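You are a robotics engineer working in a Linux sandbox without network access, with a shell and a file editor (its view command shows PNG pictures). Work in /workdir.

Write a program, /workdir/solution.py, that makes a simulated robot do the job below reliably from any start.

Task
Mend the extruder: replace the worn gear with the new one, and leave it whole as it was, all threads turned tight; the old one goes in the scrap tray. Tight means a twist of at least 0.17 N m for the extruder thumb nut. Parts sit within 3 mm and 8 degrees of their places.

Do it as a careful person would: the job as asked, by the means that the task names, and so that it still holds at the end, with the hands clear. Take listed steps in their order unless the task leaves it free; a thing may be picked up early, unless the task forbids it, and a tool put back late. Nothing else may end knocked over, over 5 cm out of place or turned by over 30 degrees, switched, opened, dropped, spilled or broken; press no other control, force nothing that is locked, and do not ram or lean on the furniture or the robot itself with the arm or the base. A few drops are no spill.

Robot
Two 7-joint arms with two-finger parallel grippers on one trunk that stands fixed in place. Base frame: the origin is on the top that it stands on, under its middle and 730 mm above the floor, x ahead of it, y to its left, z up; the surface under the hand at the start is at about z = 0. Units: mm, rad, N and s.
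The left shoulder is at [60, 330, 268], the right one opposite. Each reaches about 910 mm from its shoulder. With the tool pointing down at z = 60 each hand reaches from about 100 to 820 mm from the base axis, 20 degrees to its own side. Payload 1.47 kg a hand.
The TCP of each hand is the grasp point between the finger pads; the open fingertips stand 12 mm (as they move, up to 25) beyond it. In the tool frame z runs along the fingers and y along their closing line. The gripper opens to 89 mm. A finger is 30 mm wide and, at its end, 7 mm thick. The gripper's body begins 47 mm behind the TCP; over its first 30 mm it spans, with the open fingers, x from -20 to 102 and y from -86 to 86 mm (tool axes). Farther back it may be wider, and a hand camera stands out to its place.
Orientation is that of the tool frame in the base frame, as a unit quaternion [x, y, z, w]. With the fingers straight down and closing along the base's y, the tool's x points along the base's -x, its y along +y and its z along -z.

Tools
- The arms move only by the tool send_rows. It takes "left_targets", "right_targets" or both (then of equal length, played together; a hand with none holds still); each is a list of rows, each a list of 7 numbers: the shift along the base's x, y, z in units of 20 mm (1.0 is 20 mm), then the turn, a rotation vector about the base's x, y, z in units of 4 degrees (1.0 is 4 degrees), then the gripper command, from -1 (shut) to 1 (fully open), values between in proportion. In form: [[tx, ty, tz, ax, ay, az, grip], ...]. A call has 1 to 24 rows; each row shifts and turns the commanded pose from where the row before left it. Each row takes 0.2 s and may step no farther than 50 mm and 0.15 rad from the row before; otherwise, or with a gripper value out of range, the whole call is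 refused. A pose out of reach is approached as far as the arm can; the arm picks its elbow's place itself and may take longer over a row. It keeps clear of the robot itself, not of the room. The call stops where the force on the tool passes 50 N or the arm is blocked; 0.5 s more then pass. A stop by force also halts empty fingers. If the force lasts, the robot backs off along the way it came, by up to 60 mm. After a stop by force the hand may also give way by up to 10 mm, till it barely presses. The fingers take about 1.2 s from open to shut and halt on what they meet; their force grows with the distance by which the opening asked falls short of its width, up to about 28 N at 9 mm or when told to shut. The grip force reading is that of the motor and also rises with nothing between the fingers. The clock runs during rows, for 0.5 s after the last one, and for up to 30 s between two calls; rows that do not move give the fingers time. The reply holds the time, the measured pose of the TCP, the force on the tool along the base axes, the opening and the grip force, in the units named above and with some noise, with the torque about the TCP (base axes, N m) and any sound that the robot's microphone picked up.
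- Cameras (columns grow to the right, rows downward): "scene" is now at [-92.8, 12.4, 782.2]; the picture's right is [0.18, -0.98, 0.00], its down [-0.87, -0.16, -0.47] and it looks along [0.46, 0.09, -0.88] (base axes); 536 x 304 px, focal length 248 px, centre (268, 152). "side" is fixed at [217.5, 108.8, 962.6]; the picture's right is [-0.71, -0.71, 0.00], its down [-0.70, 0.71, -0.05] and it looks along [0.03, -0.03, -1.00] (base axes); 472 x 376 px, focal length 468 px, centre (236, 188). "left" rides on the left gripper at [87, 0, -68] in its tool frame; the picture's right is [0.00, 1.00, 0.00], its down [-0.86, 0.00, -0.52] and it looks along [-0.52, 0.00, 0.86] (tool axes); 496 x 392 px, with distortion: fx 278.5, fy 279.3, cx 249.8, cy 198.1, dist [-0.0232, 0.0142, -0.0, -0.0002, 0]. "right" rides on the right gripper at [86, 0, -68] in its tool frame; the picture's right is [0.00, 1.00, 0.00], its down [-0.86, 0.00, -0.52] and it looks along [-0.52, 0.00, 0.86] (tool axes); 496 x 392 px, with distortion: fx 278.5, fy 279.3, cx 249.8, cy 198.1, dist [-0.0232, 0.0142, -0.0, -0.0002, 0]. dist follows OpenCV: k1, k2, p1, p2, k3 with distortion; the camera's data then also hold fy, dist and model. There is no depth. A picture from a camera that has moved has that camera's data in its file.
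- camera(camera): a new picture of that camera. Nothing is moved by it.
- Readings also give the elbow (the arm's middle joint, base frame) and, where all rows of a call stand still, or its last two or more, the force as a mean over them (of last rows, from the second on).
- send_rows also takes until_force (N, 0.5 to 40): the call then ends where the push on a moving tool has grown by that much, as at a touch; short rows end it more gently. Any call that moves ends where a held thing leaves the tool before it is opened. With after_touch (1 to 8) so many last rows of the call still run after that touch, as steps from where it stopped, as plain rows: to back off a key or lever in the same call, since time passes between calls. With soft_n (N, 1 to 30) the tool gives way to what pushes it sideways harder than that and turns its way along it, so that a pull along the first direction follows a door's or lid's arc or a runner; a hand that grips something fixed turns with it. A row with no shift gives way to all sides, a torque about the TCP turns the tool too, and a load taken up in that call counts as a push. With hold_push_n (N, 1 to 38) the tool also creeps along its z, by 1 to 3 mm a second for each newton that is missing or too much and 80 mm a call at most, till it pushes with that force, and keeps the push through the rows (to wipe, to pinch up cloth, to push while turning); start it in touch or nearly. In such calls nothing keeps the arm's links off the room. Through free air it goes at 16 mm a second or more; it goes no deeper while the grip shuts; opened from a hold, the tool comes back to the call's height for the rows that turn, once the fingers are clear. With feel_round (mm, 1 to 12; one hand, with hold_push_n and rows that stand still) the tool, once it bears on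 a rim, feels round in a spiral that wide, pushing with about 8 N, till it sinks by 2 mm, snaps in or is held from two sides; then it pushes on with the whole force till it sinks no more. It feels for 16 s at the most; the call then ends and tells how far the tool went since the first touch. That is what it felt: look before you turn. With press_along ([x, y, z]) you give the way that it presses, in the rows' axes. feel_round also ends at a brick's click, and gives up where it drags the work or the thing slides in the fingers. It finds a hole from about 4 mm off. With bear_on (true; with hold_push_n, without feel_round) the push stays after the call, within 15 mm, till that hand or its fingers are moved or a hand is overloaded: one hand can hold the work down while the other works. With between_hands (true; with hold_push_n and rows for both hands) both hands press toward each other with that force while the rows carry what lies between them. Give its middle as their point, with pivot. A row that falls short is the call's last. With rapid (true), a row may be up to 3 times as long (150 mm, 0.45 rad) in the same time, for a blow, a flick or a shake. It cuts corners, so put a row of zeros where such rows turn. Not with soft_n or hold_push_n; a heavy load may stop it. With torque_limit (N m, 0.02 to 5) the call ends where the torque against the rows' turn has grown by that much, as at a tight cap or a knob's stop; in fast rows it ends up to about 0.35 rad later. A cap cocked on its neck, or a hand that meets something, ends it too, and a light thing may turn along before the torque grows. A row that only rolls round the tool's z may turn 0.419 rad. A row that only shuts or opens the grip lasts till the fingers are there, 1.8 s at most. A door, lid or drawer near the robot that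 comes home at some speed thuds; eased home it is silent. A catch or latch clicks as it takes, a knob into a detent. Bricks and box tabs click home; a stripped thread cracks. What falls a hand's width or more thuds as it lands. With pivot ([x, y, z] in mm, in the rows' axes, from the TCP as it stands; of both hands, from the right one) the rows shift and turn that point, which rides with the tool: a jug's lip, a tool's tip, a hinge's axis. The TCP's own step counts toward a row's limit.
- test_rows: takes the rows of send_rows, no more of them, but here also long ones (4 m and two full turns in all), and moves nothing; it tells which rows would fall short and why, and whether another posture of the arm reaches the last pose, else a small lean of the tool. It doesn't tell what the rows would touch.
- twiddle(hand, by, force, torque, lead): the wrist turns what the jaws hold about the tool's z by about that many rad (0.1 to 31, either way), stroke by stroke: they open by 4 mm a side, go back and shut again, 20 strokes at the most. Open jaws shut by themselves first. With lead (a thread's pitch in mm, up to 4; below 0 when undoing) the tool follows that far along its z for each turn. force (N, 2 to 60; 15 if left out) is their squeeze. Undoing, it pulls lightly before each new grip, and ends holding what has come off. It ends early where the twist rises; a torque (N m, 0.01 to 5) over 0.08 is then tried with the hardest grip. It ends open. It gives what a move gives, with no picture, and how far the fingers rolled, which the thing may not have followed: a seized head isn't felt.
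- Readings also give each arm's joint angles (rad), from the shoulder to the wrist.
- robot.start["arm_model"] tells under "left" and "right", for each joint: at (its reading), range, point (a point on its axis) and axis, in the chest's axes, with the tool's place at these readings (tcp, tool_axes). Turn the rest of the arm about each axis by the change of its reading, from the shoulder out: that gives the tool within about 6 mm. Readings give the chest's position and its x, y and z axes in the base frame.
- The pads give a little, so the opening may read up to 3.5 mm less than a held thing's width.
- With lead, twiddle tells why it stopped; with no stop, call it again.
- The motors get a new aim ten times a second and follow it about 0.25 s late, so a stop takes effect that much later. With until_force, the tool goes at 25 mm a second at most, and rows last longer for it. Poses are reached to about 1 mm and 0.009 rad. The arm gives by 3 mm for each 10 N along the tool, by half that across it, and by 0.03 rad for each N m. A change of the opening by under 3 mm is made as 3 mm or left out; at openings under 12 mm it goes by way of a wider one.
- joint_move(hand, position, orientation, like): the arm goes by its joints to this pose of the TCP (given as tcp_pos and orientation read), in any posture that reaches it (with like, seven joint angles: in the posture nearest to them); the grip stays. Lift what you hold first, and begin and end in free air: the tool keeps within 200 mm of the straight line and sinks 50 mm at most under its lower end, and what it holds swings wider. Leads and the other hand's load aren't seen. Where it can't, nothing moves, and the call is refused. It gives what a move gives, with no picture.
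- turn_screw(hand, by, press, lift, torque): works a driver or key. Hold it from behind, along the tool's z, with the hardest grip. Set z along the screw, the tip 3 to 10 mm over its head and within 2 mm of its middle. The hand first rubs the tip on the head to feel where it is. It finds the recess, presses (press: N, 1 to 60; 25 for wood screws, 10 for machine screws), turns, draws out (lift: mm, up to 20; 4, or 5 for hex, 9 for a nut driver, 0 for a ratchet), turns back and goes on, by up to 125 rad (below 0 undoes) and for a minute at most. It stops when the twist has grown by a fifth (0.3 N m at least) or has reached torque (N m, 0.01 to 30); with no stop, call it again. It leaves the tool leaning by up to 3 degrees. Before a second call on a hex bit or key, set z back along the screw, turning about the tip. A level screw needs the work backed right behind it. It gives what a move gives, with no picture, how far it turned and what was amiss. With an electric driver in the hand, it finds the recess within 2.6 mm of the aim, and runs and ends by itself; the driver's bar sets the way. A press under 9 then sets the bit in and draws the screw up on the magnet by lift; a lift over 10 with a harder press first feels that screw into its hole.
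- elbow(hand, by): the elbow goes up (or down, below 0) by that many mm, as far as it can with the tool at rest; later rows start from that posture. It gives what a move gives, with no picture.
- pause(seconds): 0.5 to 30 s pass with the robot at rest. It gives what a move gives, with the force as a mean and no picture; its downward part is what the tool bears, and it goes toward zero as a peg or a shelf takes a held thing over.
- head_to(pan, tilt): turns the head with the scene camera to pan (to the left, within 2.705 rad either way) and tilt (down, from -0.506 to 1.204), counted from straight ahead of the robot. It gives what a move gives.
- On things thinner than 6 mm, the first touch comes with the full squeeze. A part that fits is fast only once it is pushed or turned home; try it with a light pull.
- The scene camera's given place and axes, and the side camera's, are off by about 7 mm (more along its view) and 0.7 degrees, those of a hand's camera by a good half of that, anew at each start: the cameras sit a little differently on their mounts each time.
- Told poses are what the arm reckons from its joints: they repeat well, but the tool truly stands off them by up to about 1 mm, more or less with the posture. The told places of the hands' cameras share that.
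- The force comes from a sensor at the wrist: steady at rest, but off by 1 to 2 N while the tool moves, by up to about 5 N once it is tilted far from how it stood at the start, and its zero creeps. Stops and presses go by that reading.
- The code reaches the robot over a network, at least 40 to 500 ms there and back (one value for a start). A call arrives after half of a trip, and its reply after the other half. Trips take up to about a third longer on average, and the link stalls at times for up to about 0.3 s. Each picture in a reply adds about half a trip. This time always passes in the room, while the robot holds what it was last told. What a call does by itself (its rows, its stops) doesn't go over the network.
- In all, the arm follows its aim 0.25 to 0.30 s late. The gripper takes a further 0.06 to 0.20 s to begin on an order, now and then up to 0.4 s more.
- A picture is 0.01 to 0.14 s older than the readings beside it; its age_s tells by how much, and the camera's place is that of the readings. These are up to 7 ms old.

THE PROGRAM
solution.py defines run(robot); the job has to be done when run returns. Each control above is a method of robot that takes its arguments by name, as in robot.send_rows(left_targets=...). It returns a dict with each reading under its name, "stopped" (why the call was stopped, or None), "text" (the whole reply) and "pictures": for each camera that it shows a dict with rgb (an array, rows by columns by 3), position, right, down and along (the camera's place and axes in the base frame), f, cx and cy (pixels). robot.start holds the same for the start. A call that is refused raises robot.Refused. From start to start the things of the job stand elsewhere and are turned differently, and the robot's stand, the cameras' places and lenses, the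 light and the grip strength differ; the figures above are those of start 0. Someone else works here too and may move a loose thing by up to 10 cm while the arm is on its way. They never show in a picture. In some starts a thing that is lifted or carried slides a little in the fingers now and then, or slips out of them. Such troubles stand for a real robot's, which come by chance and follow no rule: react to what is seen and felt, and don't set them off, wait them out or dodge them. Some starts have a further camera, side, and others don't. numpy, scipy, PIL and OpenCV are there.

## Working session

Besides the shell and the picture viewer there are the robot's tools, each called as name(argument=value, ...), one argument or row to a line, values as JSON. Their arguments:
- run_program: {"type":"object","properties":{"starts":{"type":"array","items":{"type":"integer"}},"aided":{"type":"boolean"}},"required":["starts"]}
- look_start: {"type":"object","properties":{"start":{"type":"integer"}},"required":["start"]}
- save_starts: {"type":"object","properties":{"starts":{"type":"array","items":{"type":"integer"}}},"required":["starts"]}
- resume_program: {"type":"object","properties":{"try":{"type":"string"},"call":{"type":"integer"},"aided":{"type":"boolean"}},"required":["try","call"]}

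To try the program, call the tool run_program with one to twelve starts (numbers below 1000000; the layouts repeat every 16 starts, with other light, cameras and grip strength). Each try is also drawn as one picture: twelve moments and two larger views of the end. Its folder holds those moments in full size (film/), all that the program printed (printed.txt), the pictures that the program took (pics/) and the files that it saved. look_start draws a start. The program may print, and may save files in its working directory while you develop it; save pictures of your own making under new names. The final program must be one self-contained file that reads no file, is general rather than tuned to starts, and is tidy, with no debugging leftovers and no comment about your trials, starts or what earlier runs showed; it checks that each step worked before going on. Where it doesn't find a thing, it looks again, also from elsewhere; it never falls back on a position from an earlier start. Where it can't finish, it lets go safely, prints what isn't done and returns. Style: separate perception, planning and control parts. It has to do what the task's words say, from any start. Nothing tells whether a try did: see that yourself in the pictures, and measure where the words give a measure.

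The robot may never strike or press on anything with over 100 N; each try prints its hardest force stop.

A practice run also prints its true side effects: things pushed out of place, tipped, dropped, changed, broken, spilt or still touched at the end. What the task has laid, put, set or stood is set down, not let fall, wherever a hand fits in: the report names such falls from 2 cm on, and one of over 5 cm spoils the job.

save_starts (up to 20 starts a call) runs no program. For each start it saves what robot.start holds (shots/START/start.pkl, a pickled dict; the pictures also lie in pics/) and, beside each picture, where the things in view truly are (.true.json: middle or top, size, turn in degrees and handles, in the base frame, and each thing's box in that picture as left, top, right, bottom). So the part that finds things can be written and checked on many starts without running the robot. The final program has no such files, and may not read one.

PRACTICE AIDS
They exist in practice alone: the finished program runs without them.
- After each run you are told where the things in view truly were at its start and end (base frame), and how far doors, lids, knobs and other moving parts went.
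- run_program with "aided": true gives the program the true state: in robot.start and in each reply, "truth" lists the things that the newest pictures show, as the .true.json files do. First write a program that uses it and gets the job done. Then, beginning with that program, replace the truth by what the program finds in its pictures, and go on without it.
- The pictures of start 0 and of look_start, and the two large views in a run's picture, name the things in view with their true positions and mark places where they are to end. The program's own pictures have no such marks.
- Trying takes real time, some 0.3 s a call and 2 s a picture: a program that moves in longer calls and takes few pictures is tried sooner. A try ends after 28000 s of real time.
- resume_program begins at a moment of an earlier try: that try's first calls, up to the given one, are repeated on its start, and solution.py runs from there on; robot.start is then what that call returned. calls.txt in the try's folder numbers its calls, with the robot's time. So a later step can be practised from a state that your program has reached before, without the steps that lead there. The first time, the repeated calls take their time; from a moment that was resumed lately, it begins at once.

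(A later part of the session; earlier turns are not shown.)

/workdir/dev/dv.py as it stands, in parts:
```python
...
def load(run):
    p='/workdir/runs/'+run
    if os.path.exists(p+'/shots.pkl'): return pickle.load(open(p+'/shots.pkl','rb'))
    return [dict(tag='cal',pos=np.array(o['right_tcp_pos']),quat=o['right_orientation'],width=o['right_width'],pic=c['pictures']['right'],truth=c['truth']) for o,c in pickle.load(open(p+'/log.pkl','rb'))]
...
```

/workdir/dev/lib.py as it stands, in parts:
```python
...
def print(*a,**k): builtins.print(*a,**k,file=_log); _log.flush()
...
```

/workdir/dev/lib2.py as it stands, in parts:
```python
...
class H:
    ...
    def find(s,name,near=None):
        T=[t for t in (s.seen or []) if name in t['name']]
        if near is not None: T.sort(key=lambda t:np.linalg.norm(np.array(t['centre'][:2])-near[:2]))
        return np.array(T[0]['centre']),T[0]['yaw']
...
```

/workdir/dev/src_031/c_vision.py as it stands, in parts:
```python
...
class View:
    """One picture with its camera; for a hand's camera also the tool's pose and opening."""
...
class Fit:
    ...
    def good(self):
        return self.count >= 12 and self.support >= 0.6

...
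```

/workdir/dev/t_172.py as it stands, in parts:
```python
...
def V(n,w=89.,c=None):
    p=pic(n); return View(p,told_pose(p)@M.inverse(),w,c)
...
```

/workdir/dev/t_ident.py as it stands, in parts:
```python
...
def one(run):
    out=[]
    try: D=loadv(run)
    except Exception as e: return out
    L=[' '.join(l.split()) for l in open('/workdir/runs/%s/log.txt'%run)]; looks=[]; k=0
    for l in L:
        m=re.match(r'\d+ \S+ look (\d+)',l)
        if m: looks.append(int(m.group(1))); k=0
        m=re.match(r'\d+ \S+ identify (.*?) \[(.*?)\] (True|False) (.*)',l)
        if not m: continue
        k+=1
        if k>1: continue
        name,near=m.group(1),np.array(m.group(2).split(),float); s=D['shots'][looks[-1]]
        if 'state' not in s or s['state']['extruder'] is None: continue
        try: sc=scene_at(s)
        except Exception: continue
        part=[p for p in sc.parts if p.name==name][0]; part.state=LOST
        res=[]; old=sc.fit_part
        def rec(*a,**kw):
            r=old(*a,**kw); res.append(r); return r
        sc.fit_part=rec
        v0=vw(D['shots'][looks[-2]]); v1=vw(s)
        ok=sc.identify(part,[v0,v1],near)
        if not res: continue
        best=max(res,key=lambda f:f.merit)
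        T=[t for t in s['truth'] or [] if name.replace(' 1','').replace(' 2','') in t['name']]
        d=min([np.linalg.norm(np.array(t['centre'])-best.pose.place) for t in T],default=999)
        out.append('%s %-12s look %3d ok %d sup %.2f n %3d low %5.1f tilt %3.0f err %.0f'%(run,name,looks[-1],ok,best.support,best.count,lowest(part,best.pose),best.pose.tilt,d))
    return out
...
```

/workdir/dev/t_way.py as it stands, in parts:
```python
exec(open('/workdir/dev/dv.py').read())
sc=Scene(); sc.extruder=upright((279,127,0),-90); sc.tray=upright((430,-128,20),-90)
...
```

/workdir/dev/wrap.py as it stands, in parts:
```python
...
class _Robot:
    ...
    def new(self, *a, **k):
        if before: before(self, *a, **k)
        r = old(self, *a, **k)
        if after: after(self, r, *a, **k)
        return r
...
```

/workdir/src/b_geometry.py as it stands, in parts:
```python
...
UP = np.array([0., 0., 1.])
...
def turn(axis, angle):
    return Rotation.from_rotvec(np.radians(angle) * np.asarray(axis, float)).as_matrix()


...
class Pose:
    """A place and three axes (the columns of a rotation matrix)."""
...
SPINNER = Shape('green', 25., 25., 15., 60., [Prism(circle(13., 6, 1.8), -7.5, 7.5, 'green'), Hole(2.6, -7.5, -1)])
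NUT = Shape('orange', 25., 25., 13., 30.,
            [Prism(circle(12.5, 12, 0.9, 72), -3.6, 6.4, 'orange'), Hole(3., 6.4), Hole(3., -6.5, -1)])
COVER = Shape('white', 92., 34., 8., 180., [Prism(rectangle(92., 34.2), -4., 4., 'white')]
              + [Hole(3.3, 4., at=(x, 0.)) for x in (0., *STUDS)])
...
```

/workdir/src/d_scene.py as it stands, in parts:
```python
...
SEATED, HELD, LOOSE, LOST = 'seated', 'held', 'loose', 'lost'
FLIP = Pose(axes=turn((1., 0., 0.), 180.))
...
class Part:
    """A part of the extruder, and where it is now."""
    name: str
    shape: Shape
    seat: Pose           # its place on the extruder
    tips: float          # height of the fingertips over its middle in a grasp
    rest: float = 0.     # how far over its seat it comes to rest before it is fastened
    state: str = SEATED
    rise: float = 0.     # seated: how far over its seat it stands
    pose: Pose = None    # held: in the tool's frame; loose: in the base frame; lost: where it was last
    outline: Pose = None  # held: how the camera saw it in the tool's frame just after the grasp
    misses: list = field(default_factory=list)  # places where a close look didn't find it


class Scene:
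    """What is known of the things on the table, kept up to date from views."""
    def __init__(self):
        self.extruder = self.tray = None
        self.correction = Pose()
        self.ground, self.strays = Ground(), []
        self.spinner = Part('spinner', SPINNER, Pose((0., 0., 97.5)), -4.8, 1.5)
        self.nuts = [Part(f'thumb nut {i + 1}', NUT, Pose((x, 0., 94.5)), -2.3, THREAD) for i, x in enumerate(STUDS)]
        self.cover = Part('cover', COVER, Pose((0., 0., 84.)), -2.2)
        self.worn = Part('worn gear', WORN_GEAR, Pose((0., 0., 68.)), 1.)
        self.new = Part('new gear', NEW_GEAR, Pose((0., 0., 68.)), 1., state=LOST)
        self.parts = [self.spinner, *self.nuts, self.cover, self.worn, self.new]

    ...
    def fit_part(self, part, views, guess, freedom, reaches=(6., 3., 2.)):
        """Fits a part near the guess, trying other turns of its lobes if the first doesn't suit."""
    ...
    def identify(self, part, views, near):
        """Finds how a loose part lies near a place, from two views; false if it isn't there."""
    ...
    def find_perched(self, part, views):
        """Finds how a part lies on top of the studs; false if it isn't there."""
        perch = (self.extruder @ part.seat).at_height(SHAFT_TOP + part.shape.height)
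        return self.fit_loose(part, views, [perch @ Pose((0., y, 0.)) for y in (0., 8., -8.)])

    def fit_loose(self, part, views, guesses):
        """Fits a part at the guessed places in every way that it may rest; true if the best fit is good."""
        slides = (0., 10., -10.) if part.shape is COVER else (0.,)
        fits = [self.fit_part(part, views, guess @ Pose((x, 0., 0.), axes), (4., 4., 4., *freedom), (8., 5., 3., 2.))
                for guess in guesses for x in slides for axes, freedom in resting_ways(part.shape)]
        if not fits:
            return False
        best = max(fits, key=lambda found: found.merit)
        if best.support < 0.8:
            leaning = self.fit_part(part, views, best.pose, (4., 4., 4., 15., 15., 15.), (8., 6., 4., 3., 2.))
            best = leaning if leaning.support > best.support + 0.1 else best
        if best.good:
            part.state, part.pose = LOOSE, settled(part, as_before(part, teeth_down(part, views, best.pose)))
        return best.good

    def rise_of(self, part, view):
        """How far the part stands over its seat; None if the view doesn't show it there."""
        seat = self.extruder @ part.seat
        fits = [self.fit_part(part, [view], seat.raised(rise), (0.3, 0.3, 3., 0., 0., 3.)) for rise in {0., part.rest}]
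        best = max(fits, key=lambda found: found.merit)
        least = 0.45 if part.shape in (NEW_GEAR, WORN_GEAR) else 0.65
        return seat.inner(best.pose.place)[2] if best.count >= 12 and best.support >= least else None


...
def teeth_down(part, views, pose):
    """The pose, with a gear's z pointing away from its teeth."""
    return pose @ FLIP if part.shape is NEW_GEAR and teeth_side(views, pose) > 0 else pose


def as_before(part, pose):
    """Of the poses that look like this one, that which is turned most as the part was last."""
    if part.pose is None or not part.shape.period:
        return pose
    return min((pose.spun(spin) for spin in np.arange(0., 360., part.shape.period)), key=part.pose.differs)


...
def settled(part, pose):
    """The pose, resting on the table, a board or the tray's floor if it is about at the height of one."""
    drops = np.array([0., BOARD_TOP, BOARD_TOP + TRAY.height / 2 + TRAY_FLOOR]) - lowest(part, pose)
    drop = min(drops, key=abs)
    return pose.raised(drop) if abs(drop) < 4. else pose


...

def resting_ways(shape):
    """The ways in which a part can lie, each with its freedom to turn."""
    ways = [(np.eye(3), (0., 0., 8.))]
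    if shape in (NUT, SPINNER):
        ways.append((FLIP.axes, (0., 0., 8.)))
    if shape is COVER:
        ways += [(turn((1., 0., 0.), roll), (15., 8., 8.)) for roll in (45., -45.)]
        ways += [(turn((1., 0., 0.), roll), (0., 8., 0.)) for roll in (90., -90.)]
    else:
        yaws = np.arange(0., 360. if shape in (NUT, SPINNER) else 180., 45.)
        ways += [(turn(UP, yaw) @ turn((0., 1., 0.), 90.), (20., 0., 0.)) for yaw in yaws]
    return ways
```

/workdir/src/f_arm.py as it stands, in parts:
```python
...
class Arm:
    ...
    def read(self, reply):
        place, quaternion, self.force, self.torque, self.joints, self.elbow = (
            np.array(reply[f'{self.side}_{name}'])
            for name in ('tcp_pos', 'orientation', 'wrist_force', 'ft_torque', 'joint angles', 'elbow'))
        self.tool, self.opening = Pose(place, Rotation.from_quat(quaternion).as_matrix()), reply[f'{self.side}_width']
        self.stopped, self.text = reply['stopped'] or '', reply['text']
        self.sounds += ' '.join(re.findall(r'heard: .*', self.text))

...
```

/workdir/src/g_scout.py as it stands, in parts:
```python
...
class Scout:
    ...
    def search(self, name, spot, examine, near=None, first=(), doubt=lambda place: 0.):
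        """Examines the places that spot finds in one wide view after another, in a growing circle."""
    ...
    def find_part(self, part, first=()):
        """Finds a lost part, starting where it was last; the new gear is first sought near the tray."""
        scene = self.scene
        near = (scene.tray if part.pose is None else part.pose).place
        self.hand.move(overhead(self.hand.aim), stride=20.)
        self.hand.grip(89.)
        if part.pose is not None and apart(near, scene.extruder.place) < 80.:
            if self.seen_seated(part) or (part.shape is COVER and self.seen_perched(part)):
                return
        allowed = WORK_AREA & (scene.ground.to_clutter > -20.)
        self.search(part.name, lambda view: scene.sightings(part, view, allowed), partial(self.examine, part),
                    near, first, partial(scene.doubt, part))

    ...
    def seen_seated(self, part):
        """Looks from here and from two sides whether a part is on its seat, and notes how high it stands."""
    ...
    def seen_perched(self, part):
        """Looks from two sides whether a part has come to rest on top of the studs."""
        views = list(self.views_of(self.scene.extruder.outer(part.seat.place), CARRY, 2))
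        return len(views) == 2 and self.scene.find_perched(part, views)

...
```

```bash
cd /workdir; grep -v '  ? ' runs/032_start172/log.txt | cut -c1-175 | awk '$2>603 && $2<742' | grep -v -E 'look [0-9]|sightings|travel|  R |> l ' | cut -c1-170 | head -70
```

```text
  17  605.4 > r 12 [-117.8 68. 0. ] r180  = [219.5 160.8 320. ] y-30 l0.1 q-73 F [ 0.6 0.2 -0.4] T0.01 w88.9 
  19  607.5 > r 1 [0. 0. 0.] r0  = [219.5 161. 320.1] y-30 l0.1 q-73 F [ 0.5 0. -0.4] T0.00 w88.9 
  20  607.5 ext True 0.63/248 [277.7 125.8 -0. ] y-89.9 t0.0 TRUE [278. 127. 50.] y-90 t0
  20  607.5 rise cover 5.2 0.86/112 TRUE [275. 128. 99.] y-90 t46
  20  607.5 * grasp cover seated rise 5.23 TRUE [275. 128. 99.] y-90 t46
  21  610.1 > r 1 [0. 0. 0.] r0  = [219.5 161. 320. ] y-30 l0.1 q-73 F [ 0.7 0. -0.4] T0.01 w45.8 
  23  613.2 > r 8 [ 58.9 -35.1 -170. ] r-60  = [277.3 126.1 150.2] y-90 l0.2 q-19 F [ 0.6 0.3 -0.5] T0.01 w45.8 
  24  613.2 ext True 0.98/176 [277.2 127.2 -0. ] y-89.8 t0.0 TRUE [278. 127. 50.] y-90 t0
  25  615.2 > r 1 [ 0. 1.1 -19.1] r0  = [277.7 126.5 130.9] y-90 l0.2 q-18 F [ 0.3 0.3 -0.5] T0.01 w45.8 
  26  615.2 ext True 0.96/189 [277.7 127.2 -0. ] y-89.8 t0.0 TRUE [278. 127. 50.] y-90 t0
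  27  617.6 > r 3 [ 0. 0.7 -5. ] r-0  = [278.1 127.7 126.1] y-90 l0.2 q-18 F [ 0.3 0.3 -0.1] T0.01 w45.8 
  28  619.6 > r 5 [ -0.4 -0.5 -10.2] r0 {'until': 4.0} = [277. 126.9 115.8] y-90 l0.2 q-17 F [ 0.3 0.4 -0.6] T0.02 w45.8 
  28  619.6 height 0.1 off [-0.7 -0.3]
  29  621.0 > r 2 [ 0.7 0.3 -4. ] r0 {'until': 4.0} = [278.4 126.9 111.6] y-90 l0.2 q-17 F [ 0.5 0.4 -0.2] T0.01 w45.8 
  29  621.0 height -0.1 off [ 0.7 -0.3]
  30  627.1 > r 1 [0. 0. 0.] r0  = [273.4 127.8 111.9] y-90 l0.6 q-17 F [-6.3 -0.7 1.4] T0.08 w14.3 
  30  627.1 ## Setback: the cover is not between the fingers.
  31  628.9 > r 1 [0. 0. 0.] r0  = [273.4 127.8 111.9] y-90 l0.6 q-17 F [ 0.5 0.3 -0.4] T0.01 w25.9 
  32  630.7 > r 4 [ 0. 0. 38.3] r0  = [278.5 127.9 150.5] y-90 l0.1 q-19 F [ 0.5 0.3 -0.3] T0.01 w25.9 
  33  632.9 > r 1 [0. 0. 0.] r0  = [278.2 127.9 150. ] y-90 l0.3 q-19 F [ 0.7 0.2 -0.2] T0.01 w88.9 
  34  632.9 ext True 0.95/239 [277.8 127.4 -0. ] y-89.8 t0.0 TRUE [278. 127. 50.] y-90 t0
  34  632.9 rise cover None 0.24/109 TRUE [273. 129. 97.] y-90 t75
  36  636.1 > r 3 [-0.4 -0.3 0. ] r30  = [277.8 127.6 150.2] y-60 l0.1 q-48 F [0.4 0.1 0. ] T0.01 w88.9 
  37  636.1 ext True 0.86/223 [277.8 127.4 -0. ] y-89.8 t0.0 TRUE [278. 127. 50.] y-90 t0
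  37  636.1 rise cover None 0.22/110 TRUE [273. 129. 97.] y-90 t75
  39  640.3 > r 8 [0. 0. 0.] r-180  = [277.5 126.9 150.1] y-240 l0.1 q128 F [ 0.5 0.3 -0.5] T0.01 w88.9 
  40  640.3 ext True 0.75/232 [277.9 126.7 -0. ] y-89.9 t0.0 TRUE [278. 127. 50.] y-90 t0
  40  640.3 rise cover None 0.38/109 TRUE [273. 129. 97.] y-90 t75
  42  643.2 > r 3 [ 0.2 -0.5 0. ] r30  = [277.9 126.7 150. ] y-210 l0.2 q98 F [ 0.6 0.5 -0.7] T0.02 w88.9 
  45  647.4 > r 9 [0. 0. 0.] r180  = [277.6 126.7 149.8] y-30 l0.2 q-77 F [ 0.7 0.2 -0.4] T0.01 w88.9 
  46  647.4 ## found [272.3 129.2 96.3] y-89.7 t74.9 TRUE [273. 129. 97.] y-90 t75
  46  647.4 * grasp cover loose rise 5.23 TRUE [273. 129. 97.] y-90 t75
  47  654.2 > r 1 [0. 0. 0.] r0  = [277.6 126.7 149.7] y-30 l0.2 q-76 F [ 0.7 0.3 -0.1] T0.01 w45.5 
  49  658.4 > r 13 [-5.6 2.5 0. ] r-240  = [272.2 128.9 150.2] y-270 l0.1 q158 F [ 0.7 0.3 -0.4] T0.01 w45.5 
  50  658.4 loose cover True 0.94/112 [271.4 128.1 96.6] y-89.9 t74.9 TRUE [273. 129. 97.] y-90 t75
  51  660.4 > r 1 [-0.8 -0.8 7.7] r-0  = [271.9 128.4 157.8] y-270 l0.2 q158 F [ 0.6 0.2 -0.5] T0.02 w45.5 
  52  660.4 loose cover True 0.96/112 [271.4 128.1 96.6] y-89.9 t74.9 TRUE [273. 129. 97.] y-90 t75
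  53  662.9 > r 3 [-0.5 -0.3 -5. ] r0  = [270.8 128.5 152.9] y-270 l0.1 q158 F [ 0.2 0.3 -0.3] T0.01 w45.5 
  54  667.5 > r 18 [ 0.6 -0.4 -43.1] r0 {'until': 4.0} = [271.6 127.7 109.7] y-270 l0.1 q159 F [ 0.5 0.5 -0.6] T0.02 w45.5 
  54  667.5 height 0.1 off [ 0.2 -0.4]
  55  668.9 > r 2 [-0.2 0.4 -4. ] r0 {'until': 4.0} = [271.8 127.9 106. ] y-270 l0.1 q159 F [ 0.4 0.4 -0.2] T0.02 w45.5 
  55  668.9 height 0.4 off [ 0.4 -0.2]
  56  675.0 > r 1 [0. 0. 0.] r0  = [272.3 128. 105.9] y-270 l0.0 q158 F [ 2.8 -0.4 -0.7] T0.05 w16.1 
  56  675.0 ## grasped w16.1 span 16.6
  56  675.0 * draw_off cover loose rise 5.23 TRUE [273. 129. 97.] y-90 t75
  57  676.2 > r 1 [0. 0. 1.1] r0  = [272.3 128. 105.9] y-270 l0.0 q159 F [ 4.2 1.1 -2.8] T0.07 w16.1 
  58  677.4 > r 1 [0. 0. 0.6] r0  = [272.3 128. 105.9] y-270 l0.0 q159 F [ 4.2 1.1 -2.7] T0.06 w16.1 
  59  678.7 > r 1 [0. 0. 0.6] r0  = [272.3 128. 105.9] y-270 l0.0 q159 F [ 4.5 2.1 -4.7] T0.06 w16.1 
  60  679.9 > r 1 [0. 0. 0.6] r0  = [272. 127.9 106. ] y-270 l0.2 q159 F [ 4.4 2.8 -6.4] T0.06 w16.1 
  61  681.3 > r 2 [ 0. 0. -2.6] r0  = [272.3 127.9 105.9] y-270 l0.0 q159 F [ 3.5 0.2 -1. ] T0.06 w16.1 
  61  681.3 * hold_down
  62  682.5 R [272.3 127.9 105.9] [ 3.6 0.1 -1.1]
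  64  692.9 R [272.3 127.9 105.9] [ 3.6 0.2 -1.2]
  65  698.8 R [272.3 127.9 105.9] [ 3.6 0.3 -1.3]
  66  701.0 R [272.3 127.9 106. ] [ 3.5 0. -1.2]
  67  703.2 R [272.3 127.9 106. ] [ 1.8 0.1 -0.6]
  68  704.4 R [272.3 127.9 106. ] [ 1.2 0.2 -0.4]
  69  705.6 R [272.5 127.7 106.2] [ 0.9 0.3 -0.4]
  70  706.9 R [272.5 127.7 106.2] [ 1. 0.4 -0.4]
  71  708.1 R [272.5 127.7 106.2] [ 1. 0.6 -0.4]
  72  709.3 R [272.5 127.7 106.2] [ 1. 0.5 -0.4]
  73  710.5 R [272.5 127.7 106.2] [ 1. 0.5 -0.5]
  74  711.7 R [272.5 127.7 106.2] [ 1. 0.5 -0.3]
  75  713.0 > r 1 [0. 0. 2.5] r0  = [272.5 127.7 106.2] y-270 l0.2 q158 F [ 1.9 2.7 -4.5] T0.06 w16.1 
  76  714.2 > r 1 [0. 0. 2.5] r0  = [272.5 127.7 106.2] y-270 l0.2 q158 F [ 3.1 5.6 -10.3] T0.05 w16.1 
  77  715.5 > r 1 [0. 0. 2.5] r0  = [272.4 127.7 106.3] y-270 l0.2 q158 F [ 4.2 7.6 -14.2] T0.05 w16.1 
  78  716.7 > r 1 [0. 0. 2.5] r0  = [273.1 126.7 107.8] y-270 l0.1 q159 F [ 5.7 6.7 -15.9] T0.04 w13.6 
  79  718.0 > r 1 [0. 0. 2.5] r0  = [273.1 126.2 109.3] y90 l0.2 q158 F [ 5.9 7.3 -17.5] T0.03 w13.6 
  80  719.1 > r 1 [0. 0. 2.5] r0  = [273. 125.4 111.4] y90 l0.3 q159 F [ 5.8 5.6 -18. ] T0.00 w13.3 
  81  722.1 > r 10 [ 0. 0. -15.] r0  = [273. 125.4 111.4] y90 l0.4 q159 F [-1.2 -8.9 10.8] T-0.01 w13.3 
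```

```bash
cd /workdir; grep -v '  ? ' runs/032_start172/log.txt | awk '$2>930' | grep -v -E 'look [0-9]|sightings' | cut -c1-260 | tail -22
```

```text
 217  933.7 height 0.0 off [0.3 0.4]
 218  935.7 > r 1 [0. 0. 0.] r0  = [165.8 122.7 26.7] y-104 l0.2 q9 F [ 0.3 0.7 -0.2] T0.02 w33.9 
 218  935.7 ## grasped w33.9 span 34.5
 219  935.7 level cover 0.71/150 [ -0.6 -0.6 -21.2] y179.7 t4.1
 219  935.7 outline cover 1.00/149 [ -2.8 -0.3 -24. ] y179.6 t0.4 change [ 2.2 -0.5 -2.8] y-0.1 t3.9 TRUE [166. 121. 4.] y-105 t180
 220  939.9 > r 11 [ 0. 0. 123.4] r0  = [164.6 122.1 150.3] y-104 l0.2 q3 F [ 0.8 0.8 -0.7] T0.01 w33.9 
 220  939.9 * offer cover held rise 5.23 TRUE [165. 120. 128.] y-105 t180
 222  942.5 > r 5 [111.4 4.4 0. ] r14  = [276.9 126.7 150. ] y-90 l0.0 q-22 F [ 0.8 0.5 -0.6] T0.02 w33.9 
 222  942.5 travel r [276.9 126.8 105.2] y-90 l0 cost 0 +0 of 2 q [48. 12. 18.] sw -17
 223  942.5 ext True 0.97/175 [277.3 126.4 -0. ] y-90.1 t0.0 TRUE [278. 127. 50.] y-90 t0
 223  942.5 outline cover 0.99/149 [ -2.4 -0.3 -23.7] y179.4 t0.2 change [-0.4 0. 0.3] y-0.2 t0.3 TRUE [277. 124. 127.] y-90 t180
 224  944.5 > r 1 [ -0.2 0.4 -16.8] r0  = [276.1 127.2 133. ] y-90 l0.2 q-22 F [ 0.7 0.5 -0.5] T0.01 w33.9 
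 225  944.5 ext True 0.98/162 [276.9 126.6 -0. ] y-90.1 t0.0 TRUE [278. 127. 50.] y-90 t0
 225  944.5 outline cover 0.92/150 [ -2.3 -0.2 -23.6] y179.4 t0.6 change [-0.5 -0.2 0.4] y0.0 t0.8 TRUE [277. 125. 110.] y-90 t180
 226  946.8 > r 2 [ 0.2 0.1 -5. ] r0  = [276.4 127.2 128.4] y-90 l0.2 q-21 F [ 0.5 0.5 -0.4] T0.02 w33.9 
 227  949.3 > r 12 [ -0.1 0.1 -29. ] r0 {'until': 4.0} = [276.6 127.7 115.2] y-90 l0.0 q-21 F [0.5 0.5 0.3] T0.02 w33.9 stopped in row 7: touch;
 227  949.3 height 10.0 off [0.3 0.4]
 228  959.0 > r 3 [0. 0. 0.] r0 {'hold_': 8.0, 'feel_': 4.0} = [276.9 129.1 110.2] y-90 l0.6 q-20 F [ 0.3 -0.3 0.3] T0.04 w33.9 the right tool went since the first touch: [0.1, 1.3, -1.2] | stopped in row 3: it sank and bears again, or is held from two sides; 
 229  960.5 > r 5 [ 0. 0. -11.] r0 {'until': 4.0} = [277.1 129.1 110.2] y-90 l0.6 q-20 F [0.5 0.2 0. ] T0.02 w33.9 stopped in row 2: touch;
 229  960.5 height 5.0 off [0.2 0. ]
 229  960.5 ## Setback: the cover does not go down on its seat.
 229  960.5 ## cover False
```

```bash
cd /workdir; python3 - <<'E'
def sub(p,*pairs):
    s=open(p).read()
    for a,b in pairs:
        assert s.count(a)==1,(p,a)
        s=s.replace(a,b)
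    open(p,'w').write(s)
p='src/d_scene.py'; s=open(p).read()
a=s.index('    def fit_loose('); b=s.index('    def rise_of(')
s=s[:a]+'''    def fit_loose(self, part, views, guesses):
        """Fits a part at the guessed places, lying level or else askew; true if the best fit is good."""
        def fits(ways):
            return [self.fit_part(part, views, guess @ way, (4., 4., 4., *freedom), (8., 5., 3., 2.))
                    for guess in guesses for way, freedom in ways]

        if not guesses:
            return False
        best = max(fits(resting_ways(part.shape)), key=lambda found: found.merit)
        if best.support < 0.8:
            leaning = self.fit_part(part, views, best.pose, (4., 4., 4., 15., 15., 15.), (8., 6., 4., 3., 2.))
            askew = max([leaning, *fits(rolled_ways(part.shape))], key=lambda found: found.merit)
            best = askew if askew.support > best.support + 0.1 else best
        if best.good:
            part.state, part.pose = LOOSE, settled(part, as_before(part, teeth_down(part, views, best.pose)))
        return best.good

'''+s[b:]
a=s.index('def resting_ways(')
s=s[:a]+'''def resting_ways(shape):
    """The ways in which a part can lie on a level top, each with its freedom to turn."""
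    ways = [(Pose(), (0., 0., 8.))]
    if shape in (NUT, SPINNER):
        ways.append((FLIP, (0., 0., 8.)))
    if shape is not COVER:
        yaws = np.arange(0., 360. if shape in (NUT, SPINNER) else 180., 45.)
        ways += [(Pose(axes=turn(UP, yaw) @ turn((0., 1., 0.), 90.)), (20., 0., 0.)) for yaw in yaws]
    return ways


def rolled_ways(shape):
    """The same for a cover that leans on something or stands on edge, where its ends are hard to place."""
    angles = {45.: (15., 8., 8.), 90.: (0., 8., 0.)} if shape is COVER else {}
    return [(Pose((x, 0., 0.), turn((1., 0., 0.), side * angle)), freedom)
            for angle, freedom in angles.items() for side in (1., -1.) for x in (0., 10., -10.)]
'''
open(p,'w').write(s)
sub('src/g_scout.py',("            if self.seen_seated(part) or (part.shape is COVER and self.seen_perched(part)):","            if (part.shape is COVER and self.seen_perched(part)) or self.seen_seated(part):"))
E
cat >> dev/t_172b.py <<'E'
c.state=LOST; print('flat',sc.identify(c,[V(356,89.,C),V(359,89.,C)],np.array([407,210,12.])),c.pose.place,c.pose.tilt,best())
for a,b in ((22,25),(29,33)):
    c.state=LOST; print('seated cover as perched?',sc.find_perched(c,[V(a,89.,C),V(b,89.,C)]),best())
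E
python3 dev/t_172b.py | cut -c1-170 | grep -v '^\[('
cat > dev/t_032.py <<'E'
exec(open('/workdir/dev/dv.py').read())
D=pickle.load(open('/workdir/runs/032_start172/views.pkl','rb'))['shots']
def mk(s):
    p=dict(s['pic']); p['rgb']=cv2.imdecode(p['rgb'],1); st=s['state']; C=Pose(*st['correction'])
    return View(p,Pose(*s['tool']),s['width'],C)
import re
log=open('/workdir/runs/032_start172/log.txt').read().split('\n'); looks=[]
for l in log:
    m=re.search(r'look (\d+)',l)
    if m: looks.append(int(m.group(1)))
    m=re.search(r'identify cover \[\s*([-\d.]+)\s+([-\d.]+)',l)
    if m and 'True' in l:
        sc=Scene(); st=D[looks[-1]]['state']; sc.extruder=Pose(*st['extruder'])
        for p in sc.parts: p.state=LOST
        sc.new.state=SEATED; c=sc.cover; near=np.array([float(m.group(1)),float(m.group(2)),12.])
        for k in (2,3):
            if sc.identify(c,[mk(D[looks[-k]]),mk(D[looks[-1]])],near): break
        print(l[:12],c.pose and (c.pose.place.round(1),round(c.pose.tilt,1)),l[l.find('True'):][:90])
E
python3 dev/t_032.py
```

```text
[22, 25, 29, 33] True [276.77 126.86  -0.03] -90.11678905509092 [ 3.12 -2.82 -4.69] [0.12 0.07 0.03]
perched True 0.92/368 [273.4 127.5  98.5] t45 y-90 | 0.41/175 [283.2 135.6  99.1] t90 y-90 2.8s
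377 1.00/112 [273.4 127.8  98.5] t45 y-90
382 0.86/112 [273.4 127.3  98.5] t45 y-90
384 0.76/112 [273.4 127.5  98.5] t45 y-90
none False 0.28/270 [270.4 116.7 105.6] t90 y-91 | 0.26/271 [286.5 135.6 109.3] t51 y-90
497 503 -150 30 [1, 2] True 0.92/296 [201.2 139.1  16. ] t90 y103 | 0.93/224 [201.2 139.2  16. ] t90 y103
503 508 30 -60 [2, 1] False 0.57/224 [206.9 139.1  14.5] t90 y95 | 0.52/296 [207.  139.1  14.5] t90 y95
855 860 -150 0 [1, 2] True 0.93/296 [201.2 139.1  16.7] t90 y103 | 0.94/224 [201.3 139.1  16.7] t90 y103
860 867 0 -240 [2, 0] False 
867 870 -240 -60 [0, 1] False 
990 995 -150 0 [1, 2] True 0.91/296 [201.2 139.   16.6] t90 y103 | 0.93/224 [201.2 139.1  16.7] t90 y103
995 1001 0 -240 [2, 0] False 
False room 10.6 [273.4 127.5 110.1] span 29.7 8.1 rise 21.7 [  0. -40.   0.] [273.4 127.5 138. ] 36
True room -4.3 [203.  140.   26.5] span 8.0 8.0 rise 26.0 [-39.  -9.   0.] [203.  140.   58.6] 36
False room -4.4 [204.   84.   26.5] span 34.0 8.0 rise -0.0 [-40.   1.   0.] [204.   84.   32.6] 32
flat True [407.7 238.2   4. ] 0.0 0.80/358 [408.2 238.4   4.8] t14 y90 | 0.77/368 [407.8 238.2   3.3] t2 y90
seated cover as perched? False 0.34/296 [269.  134.2 107.7] t60 y-89 | 0.30/296 [284.4 117.3 107.5] t58 y-89
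seated cover as perched? False 0.27/286 [286.3 139.3 106. ] t41 y-90 | 0.24/291 [277.8 126.8 106.2] t90 y-90
 113  772.0  (array([198. , 132.8,   4. ]), 0.0) True [199.5 132.6 5.4] y-103.4 t4.5 
 148  822.9  (array([198.2, 132.8,   4. ]), 0.0) True [199. 132.7 4. ] y-103.2 t0.0 
 180  874.2  (array([159.6, 120.4,   4. ]), 0.0) True [160. 120.6 5.1] y-103.0 t3.5 
 208  916.3  (array([163.4, 120.7,   4. ]), 0.0) True [164.8 120.7 5.3] y-104.3 t4.1 
```

```bash
cd /workdir; ls; cat build.sh; wc -l src/*; ls dev | head -100
```

```text
build.sh
dev
m.png
m0.png
m1.png
m2.png
pics
runs
shots
solution.py
src
start0
#!/bin/bash
# usage: build.sh [extra dev files]   (no args: clean program)
cd /workdir
python3 - "$@" <<'P'
import glob,sys
parts=[open(f).read().rstrip('\n') for f in sorted(glob.glob('src/[a-z]_*.py'))+sys.argv[1:]]
s='\n\n\n'.join(parts)+'\n'
compile(s,'solution.py','exec'); open('solution.py','w').write(s); print(s.count('\n'),'lines')
P
   16 src/a_head.py
  261 src/b_geometry.py
  264 src/c_vision.py
  366 src/d_scene.py
  290 src/e_plan.py
  234 src/f_arm.py
  162 src/g_scout.py
  374 src/h_fitter.py
   41 src/i_job.py
 2008 total
cal.pkl
cal.py
col.py
dv.py
e1.py
e2.py
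e3.py
lg.sh
lib.py
lib2.py
mm.py
mock.py
mont.py
probe.py
sm.py
solution_018.py
solution_022.py
solution_027.py
solution_028.py
solution_031.py
src_018
src_022
src_027
src_028
src_031
t1.py
t2.py
t3.py
t4.py
t5.py
t6.py
t7.py
t8.py
t_032.py
t_140.py
t_140b.py
t_172.py
t_172b.py
t_39.py
t_cal.py
t_cal2.py
t_cal3.py
t_clut.py
t_drag.py
t_ext.py
t_flip.py
t_hue.py
t_ident.py
t_ik.py
t_lean.py
t_lie.py
t_mount.py
t_nut.py
t_out.py
t_park.py
t_perch.py
t_slid.py
t_stray.py
t_tray.py
t_wall.py
t_way.py
vw.py
wrap.py
x_hold.py
x_posture.py
```

```bash
cd /workdir; diff -ru dev/src_031 src
```

```text
diff -ru dev/src_031/b_geometry.py src/b_geometry.py
--- dev/src_031/b_geometry.py	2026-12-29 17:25:40.458048259 +0000
+++ src/b_geometry.py	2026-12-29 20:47:38.720719244 +0000
@@ -181,6 +181,10 @@
     def body(self):
         return Prism(self.pieces[0].outline, -self.height / 2, self.height / 2)
 
+    def girth(self, direction):
+        """How thick it is at its middle, along a direction in its own axes."""
+        return self.width * np.hypot(*direction[:2]) + self.height * abs(direction[2])
+
 
 STUDS = (36., -36.)
 SPINNER = Shape('green', 25., 25., 15., 60., [Prism(circle(13., 6, 1.8), -7.5, 7.5, 'green'), Hole(2.6, -7.5, -1)])
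@@ -202,9 +206,9 @@
 THREAD, PITCH = 6., 1.
 FOOT = Prism(rectangle(130., 100.), 0., 12.)
 BASE = Prism(rectangle(130.2, 100.2), 11., 12., 'blue')
+BRACKET = Prism(rectangle(90.5, 44.4), 53.7, 57.7, 'red')
 LEVER_KNOB = np.array([-17., -39., 76.])
-EXTRUDER = [BASE,
-            Prism(rectangle(90.5, 44.4), 53.7, 57.7, 'red'),
+EXTRUDER = [BASE, BRACKET,
             Prism(rectangle(52., 52.), 12., 24.),
             Prism(rectangle(43., 43.), 24., 54.),
             Prism(rectangle(14., 68.), 58., 64., at=(-17., -14.)),
diff -ru dev/src_031/d_scene.py src/d_scene.py
--- dev/src_031/d_scene.py	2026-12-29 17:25:40.458263364 +0000
+++ src/d_scene.py	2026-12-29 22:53:16.545157557 +0000
@@ -257,22 +257,34 @@
 
     def identify(self, part, views, near):
         """Finds how a loose part lies near a place, from two views; false if it isn't there."""
-        fits, heights = [], np.arange(3., 105. if apart(near, self.extruder.place) < 90. else 40., 1.5)
+        guesses, heights = [], np.arange(3., 105. if apart(near, self.extruder.place) < 90. else 40., 1.5)
         twins = [views[1].project(patch.place) for patch in self.sightings(part, views[1], within(near, 80.))]
         for patch in self.sightings(part, views[0], within(near, 60.))[:2] if twins else ():
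             pixel = views[0].project(patch.place)
             pair = min(((views[0].on_level(pixel, z), views[1].on_level(twin, z))
                         for twin in twins for z in heights), key=lambda pair: apart(*pair))
             if apart(*pair) < 12.:
-                level = upright((pair[0] + pair[1]) / 2, patch.yaw)
-                fits += [self.fit_part(part, views, level @ Pose(axes=axes), (4., 4., 4., *freedom), (8., 5., 3., 2.))
-                         for axes, freedom in resting_ways(part.shape)]
-        if not fits:
+                guesses.append(upright((pair[0] + pair[1]) / 2, patch.yaw))
+        return self.fit_loose(part, views, guesses)
+
+    def find_perched(self, part, views):
+        """Finds how a part lies on top of the studs; false if it isn't there."""
+        perch = (self.extruder @ part.seat).at_height(SHAFT_TOP + part.shape.height)
+        return self.fit_loose(part, views, [perch @ Pose((0., y, 0.)) for y in (0., 8., -8.)])
+
+    def fit_loose(self, part, views, guesses):
+        """Fits a part at the guessed places, lying level or else askew; true if the best fit is good."""
+        def fits(ways):
+            return [self.fit_part(part, views, guess @ way, (4., 4., 4., *freedom), (8., 5., 3., 2.))
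+                    for guess in guesses for way, freedom in ways]
+
+        if not guesses:
             return False
-        best = max(fits, key=lambda found: found.merit)
+        best = max(fits(resting_ways(part.shape)), key=lambda found: found.merit)
         if best.support < 0.8:
             leaning = self.fit_part(part, views, best.pose, (4., 4., 4., 15., 15., 15.), (8., 6., 4., 3., 2.))
-            best = leaning if leaning.support > best.support + 0.1 else best
+            askew = max([leaning, *fits(rolled_ways(part.shape))], key=lambda found: found.merit)
+            best = askew if askew.support > best.support + 0.1 else best
         if best.good:
             part.state, part.pose = LOOSE, settled(part, as_before(part, teeth_down(part, views, best.pose)))
         return best.good
@@ -282,7 +294,8 @@
         seat = self.extruder @ part.seat
         fits = [self.fit_part(part, [view], seat.raised(rise), (0.3, 0.3, 3., 0., 0., 3.)) for rise in {0., part.rest}]
         best = max(fits, key=lambda found: found.merit)
-        return seat.inner(best.pose.place)[2] if best.count >= 12 and best.support >= 0.45 else None
+        least = 0.45 if part.shape in (NEW_GEAR, WORN_GEAR) else 0.65
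+        return seat.inner(best.pose.place)[2] if best.count >= 12 and best.support >= least else None
 
 
 def within(place, radius):
@@ -312,6 +325,17 @@
     return pose.outer(part.shape.body.corners)[:, 2].min()
 
 
+def on_edge(pose):
+    """Whether a flat part stands on a long edge."""
+    return abs(pose.axes[2, 1]) > 0.95
+
+
+def turned_on_edge(in_hand):
+    """How a tilted flat part sits once the fingers have turned it and hold it by its faces."""
+    return max((in_hand.nudged([0., 0., 0., roll, 0., 0.]) for roll in range(-90, 91)),
+               key=lambda pose: abs(pose.axes[1, 2]))
+
+
 def settled(part, pose):
     """The pose, resting on the table, a board or the tray's floor if it is about at the height of one."""
     drops = np.array([0., BOARD_TOP, BOARD_TOP + TRAY.height / 2 + TRAY_FLOOR]) - lowest(part, pose)
@@ -326,10 +350,17 @@
 
 def resting_ways(shape):
     """The ways in which a part can lie on a level top, each with its freedom to turn."""
-    ways = [(np.eye(3), (0., 0., 8.))]
+    ways = [(Pose(), (0., 0., 8.))]
     if shape in (NUT, SPINNER):
-        ways.append((FLIP.axes, (0., 0., 8.)))
+        ways.append((FLIP, (0., 0., 8.)))
     if shape is not COVER:
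         yaws = np.arange(0., 360. if shape in (NUT, SPINNER) else 180., 45.)
-        ways += [(turn(UP, yaw) @ turn((0., 1., 0.), 90.), (20., 0., 0.)) for yaw in yaws]
+        ways += [(Pose(axes=turn(UP, yaw) @ turn((0., 1., 0.), 90.)), (20., 0., 0.)) for yaw in yaws]
     return ways
+
+
+def rolled_ways(shape):
+    """The same for a cover that leans on something or stands on edge, where its ends are hard to place."""
+    angles = {45.: (15., 8., 8.), 90.: (0., 8., 0.)} if shape is COVER else {}
+    return [(Pose((x, 0., 0.), turn((1., 0., 0.), side * angle)), freedom)
+            for angle, freedom in angles.items() for side in (1., -1.) for x in (0., 10., -10.)]
diff -ru dev/src_031/e_plan.py src/e_plan.py
--- dev/src_031/e_plan.py	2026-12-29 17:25:40.458142875 +0000
+++ src/e_plan.py	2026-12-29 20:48:12.698864552 +0000
@@ -137,6 +137,11 @@
     return part.shape.width + 12.
 
 
+def tilt_rise(part):
+    """How much taller a loose cover is at its middle for lying tilted."""
+    return COVER.girth(part.pose.axes[2]) - COVER.height if part.shape is COVER else 0.
+
+
 def grasp_poses(scene, part):
     """Grasps from above. A part that lies is best taken with its top towards the camera and off the pads'
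     middle, since the hand can then lean over to stand it up."""
@@ -148,6 +153,7 @@
         yaws = [(0.1 * abs(wrap(a, 180.)) * (part.shape is SPINNER), pose.yaw + a)
                 for a in range(0, 360, 180 if part.shape is COVER else 15)]
         offsets = [(0., 0.), (25., 4.), (25., -4.), (50., 8.), (50., -8.)]
+        tips -= tilt_rise(part) / 2
     else:
         tips = max(-5., lowest(part, pose) + 3. - pose.place[2])
         away = bearing(-pose.axes[:, 2])
@@ -165,15 +171,22 @@
     return max(gaps(scene, pose.shifted(shift), open_width(part), solids)[1] for _, pose in grasp_poses(scene, part))
 
 
+def needs_dragging(scene, part):
+    """Whether a part is the cover, and has come to stand on edge or to lie where the fingers have no room."""
+    down = part.shape is COVER and part.state == LOOSE and part.pose.place[2] < BRACKET.bottom
+    return down and (on_edge(part.pose) or grasp_room(scene, part) < 1.)
+
+
 def pinning_poses(scene, part):
     """Poses in which shut fingers stand on a flat part, best along it and on its middle."""
-    spots = [(abs(x), scene.pose_of(part).outer((x, 0., part.shape.height / 2))) for x in (0., 25., -25.)]
-    return [(cost + 0.2 * abs(wrap(angle, 180.)), hand_pose(spot + tip_reach(0.) * UP, part.pose.yaw + angle))
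-            for cost, spot in spots for angle in range(0, 360, 30)]
+    pose = scene.pose_of(part)
+    over = pose.raised(part.shape.girth(pose.axes[2]) / 2 + tip_reach(0.))
+    return [(abs(x) + 0.2 * abs(wrap(angle, 180.)), hand_pose(over.outer((x, 0., 0.)), pose.yaw + angle))
+            for x in (0., 25., -25.) for angle in range(0, 360, 30)]
 
 
 def way_out(scene, part):
-    """The shift along the table that gets a flat part clear soonest and leaves room to grasp it."""
+    """The shift that gets a flat part clear soonest and leaves room to grasp it; if on edge, it tips over."""
     outline, solids = part.shape.body.outline, scene.solids(without=[part])
     rim = part.pose.outer(np.c_[outline, np.zeros(len(outline))])
     rim[:, 2] = lowest(part, part.pose) + 6.
@@ -182,7 +195,8 @@
         on_the_way = [room(scene, rim + share * shift, solids)[1] for share in (0.3, 0.6, 1.)]
         return np.mean(on_the_way) + grasp_room(scene, part, shift)
 
-    return max((40. * heading(angle) for angle in range(0, 360, 15)), key=merit)
+    angles = (90., -90.) if on_edge(part.pose) else range(0, 360, 15)
+    return max((40. * heading(part.pose.yaw + angle) for angle in angles), key=merit)
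 
 
 def held_squarely(part):
diff -ru dev/src_031/f_arm.py src/f_arm.py
--- dev/src_031/f_arm.py	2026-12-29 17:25:40.456698254 +0000
+++ src/f_arm.py	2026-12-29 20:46:39.757514669 +0000
@@ -10,6 +10,10 @@
     """None of the poses in question can be reached."""
 
 
+class NotFound(Setback):
+    """A search of the whole table has come to nothing."""
+
+
 class Arm:
     """Moves one hand along poses. aim is the pose last commanded, and tool the one measured."""
 
diff -ru dev/src_031/g_scout.py src/g_scout.py
--- dev/src_031/g_scout.py	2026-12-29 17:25:40.456668852 +0000
+++ src/g_scout.py	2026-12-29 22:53:16.545670634 +0000
@@ -53,7 +53,7 @@
                     tried.append(place)
                     if examine(place):
                         return
-        raise Setback(f'the {name} is nowhere to be seen')
+        raise NotFound(f'the {name} is nowhere to be seen')
 
     def find_extruder(self, near=None, first=()):
         def examine(place):
@@ -77,8 +77,9 @@
         near = (scene.tray if part.pose is None else part.pose).place
         self.hand.move(overhead(self.hand.aim), stride=20.)
         self.hand.grip(89.)
-        if part.pose is not None and apart(near, scene.extruder.place) < 80. and self.seen_seated(part):
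-            return
+        if part.pose is not None and apart(near, scene.extruder.place) < 80.:
+            if (part.shape is COVER and self.seen_perched(part)) or self.seen_seated(part):
+                return
         allowed = WORK_AREA & (scene.ground.to_clutter > -20.)
         self.search(part.name, lambda view: scene.sightings(part, view, allowed), partial(self.examine, part),
                     near, first, partial(scene.doubt, part))
@@ -104,6 +105,11 @@
                 return True
         return False
 
+    def seen_perched(self, part):
+        """Looks from two sides whether a part has come to rest on top of the studs."""
+        views = list(self.views_of(self.scene.extruder.outer(part.seat.place), CARRY, 2))
+        return len(views) == 2 and self.scene.find_perched(part, views)
+
     def watch_extruder(self):
         """Makes sure from here that the extruder is still where it was, and returns the view."""
         view = self.look()
diff -ru dev/src_031/h_fitter.py src/h_fitter.py
--- dev/src_031/h_fitter.py	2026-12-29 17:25:40.458205017 +0000
+++ src/h_fitter.py	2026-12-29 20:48:12.698562094 +0000
@@ -51,9 +51,11 @@
         if not self.grips(part):
             raise Setback(f'the {part.name} is not between the fingers')
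 
-    def shut_on(self, part):
+    def shut(self):
         self.unloaded = self.hand.force[2]
         self.hand.grip(0.)
+
+    def check_width(self, part):
         self.check_grip(part)
         if self.hand.opening > self.span + 5.:
             raise Setback(f'the fingers met something wider than the {part.name}')
@@ -61,14 +63,17 @@
     def grasp(self, part):
         """Shuts the fingers on a part where it sits or lies, and returns its pose in the tool's frame."""
         self.hand.grip(open_width(part))
-        hover = part.shape.height / 2 - part.tips + (14. if part.state == LOOSE else 8.)
+        hover = part.shape.height / 2 - part.tips + (14. + tilt_rise(part) if part.state == LOOSE else 8.)
         goal = self.approach(part, grasp_poses, self.scout.watch, hover)
         self.lower(goal.raised(4.))
         if self.lower(goal) > 3.:
             raise Setback(f'the fingers met something beside the {part.name}')
         in_hand = self.hand.tool.inverse() @ self.scene.pose_of(part)
-        self.span = part.shape.height if abs(in_hand.axes[1, 2]) > 0.8 else part.shape.width
-        self.shut_on(part)
+        self.shut()
+        if part.state == LOOSE and tilt_rise(part) > 8. and abs(self.hand.opening - COVER.height) < 1.5:
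+            in_hand = turned_on_edge(in_hand)
+        self.span = part.shape.girth(in_hand.axes[1])
+        self.check_width(part)
         return Pose(in_hand.place * [1., 0., 1.], in_hand.axes)
 
     def lift(self, part, in_hand):
@@ -83,6 +88,8 @@
         hand.grip(0.)
         goal = self.approach(part, pinning_poses, self.scout.watch, 14.)
         if not -5. < self.lower(goal, 7., 3., 1.5) < 9.:
+            part.state = LOST
+            part.misses.append(part.pose.place)
             raise Setback(f'the fingertips did not meet the {part.name}')
         shift = way_out(self.scene, part)
         part.state, part.pose = LOST, part.pose.shifted(shift)
@@ -93,12 +100,14 @@
         """Gets a part into the hand, from wherever it is."""
         if part.state == LOST:
             self.scout.find_part(part)
-        if part.state == LOOSE and part.shape is COVER and grasp_room(self.scene, part) < 1.:
+        if needs_dragging(self.scene, part):
             self.drag_clear(part)
         if part.state != HELD:
             in_hand = self.grasp(part)
-            if part.state == SEATED:
-                (self.unscrew if part.shape is NUT else self.draw_off)(part)
+            if part.state == SEATED and part.shape is NUT:
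+                self.unscrew(part)
+            elif self.scene.pose_of(part).place[2] > BRACKET.bottom:
+                self.draw_off(part)
             self.lift(part, in_hand)
 
     def set_down(self, part, goal):
@@ -186,7 +195,8 @@
             if way * (end - hand.wound) < min(way * angle, 15.):
                 hand.grip(nut.shape.width + 9.)
                 hand.roll(fresh - hand.wound)
-                self.shut_on(nut)
+                self.shut()
+                self.check_width(nut)
             stroke = way * min(way * angle, way * (end - hand.wound))
             climb = np.diff(np.clip([nut.rise, nut.rise + stroke / 360. * PITCH], 0., THREAD))[0]
             turned, through = hand.roll(stroke, rate, climb, **guard)
diff -ru dev/src_031/i_job.py src/i_job.py
--- dev/src_031/i_job.py	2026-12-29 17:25:40.458294300 +0000
+++ src/i_job.py	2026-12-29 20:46:39.758625873 +0000
@@ -9,14 +9,16 @@
     """Tries a step until it works, choosing differently after each setback; false if it never does."""
     for arm in (fitter.hand, fitter.helper):
         arm.shunned, arm.chosen = [], None
-    for attempt in range(TRIES):
+    tries = 0
+    while tries < TRIES:
         try:
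-            if attempt:
+            if tries:
                 fitter.withdraw()
             step()
             return True
         except (Setback, ValueError, fitter.hand.robot.Refused) as setback:
             print(f'Setback: {setback}.')
+            tries += 4 if isinstance(setback, NotFound) else 1
             fitter.hand.shun()
             fitter.helper.shun()
     return False
```

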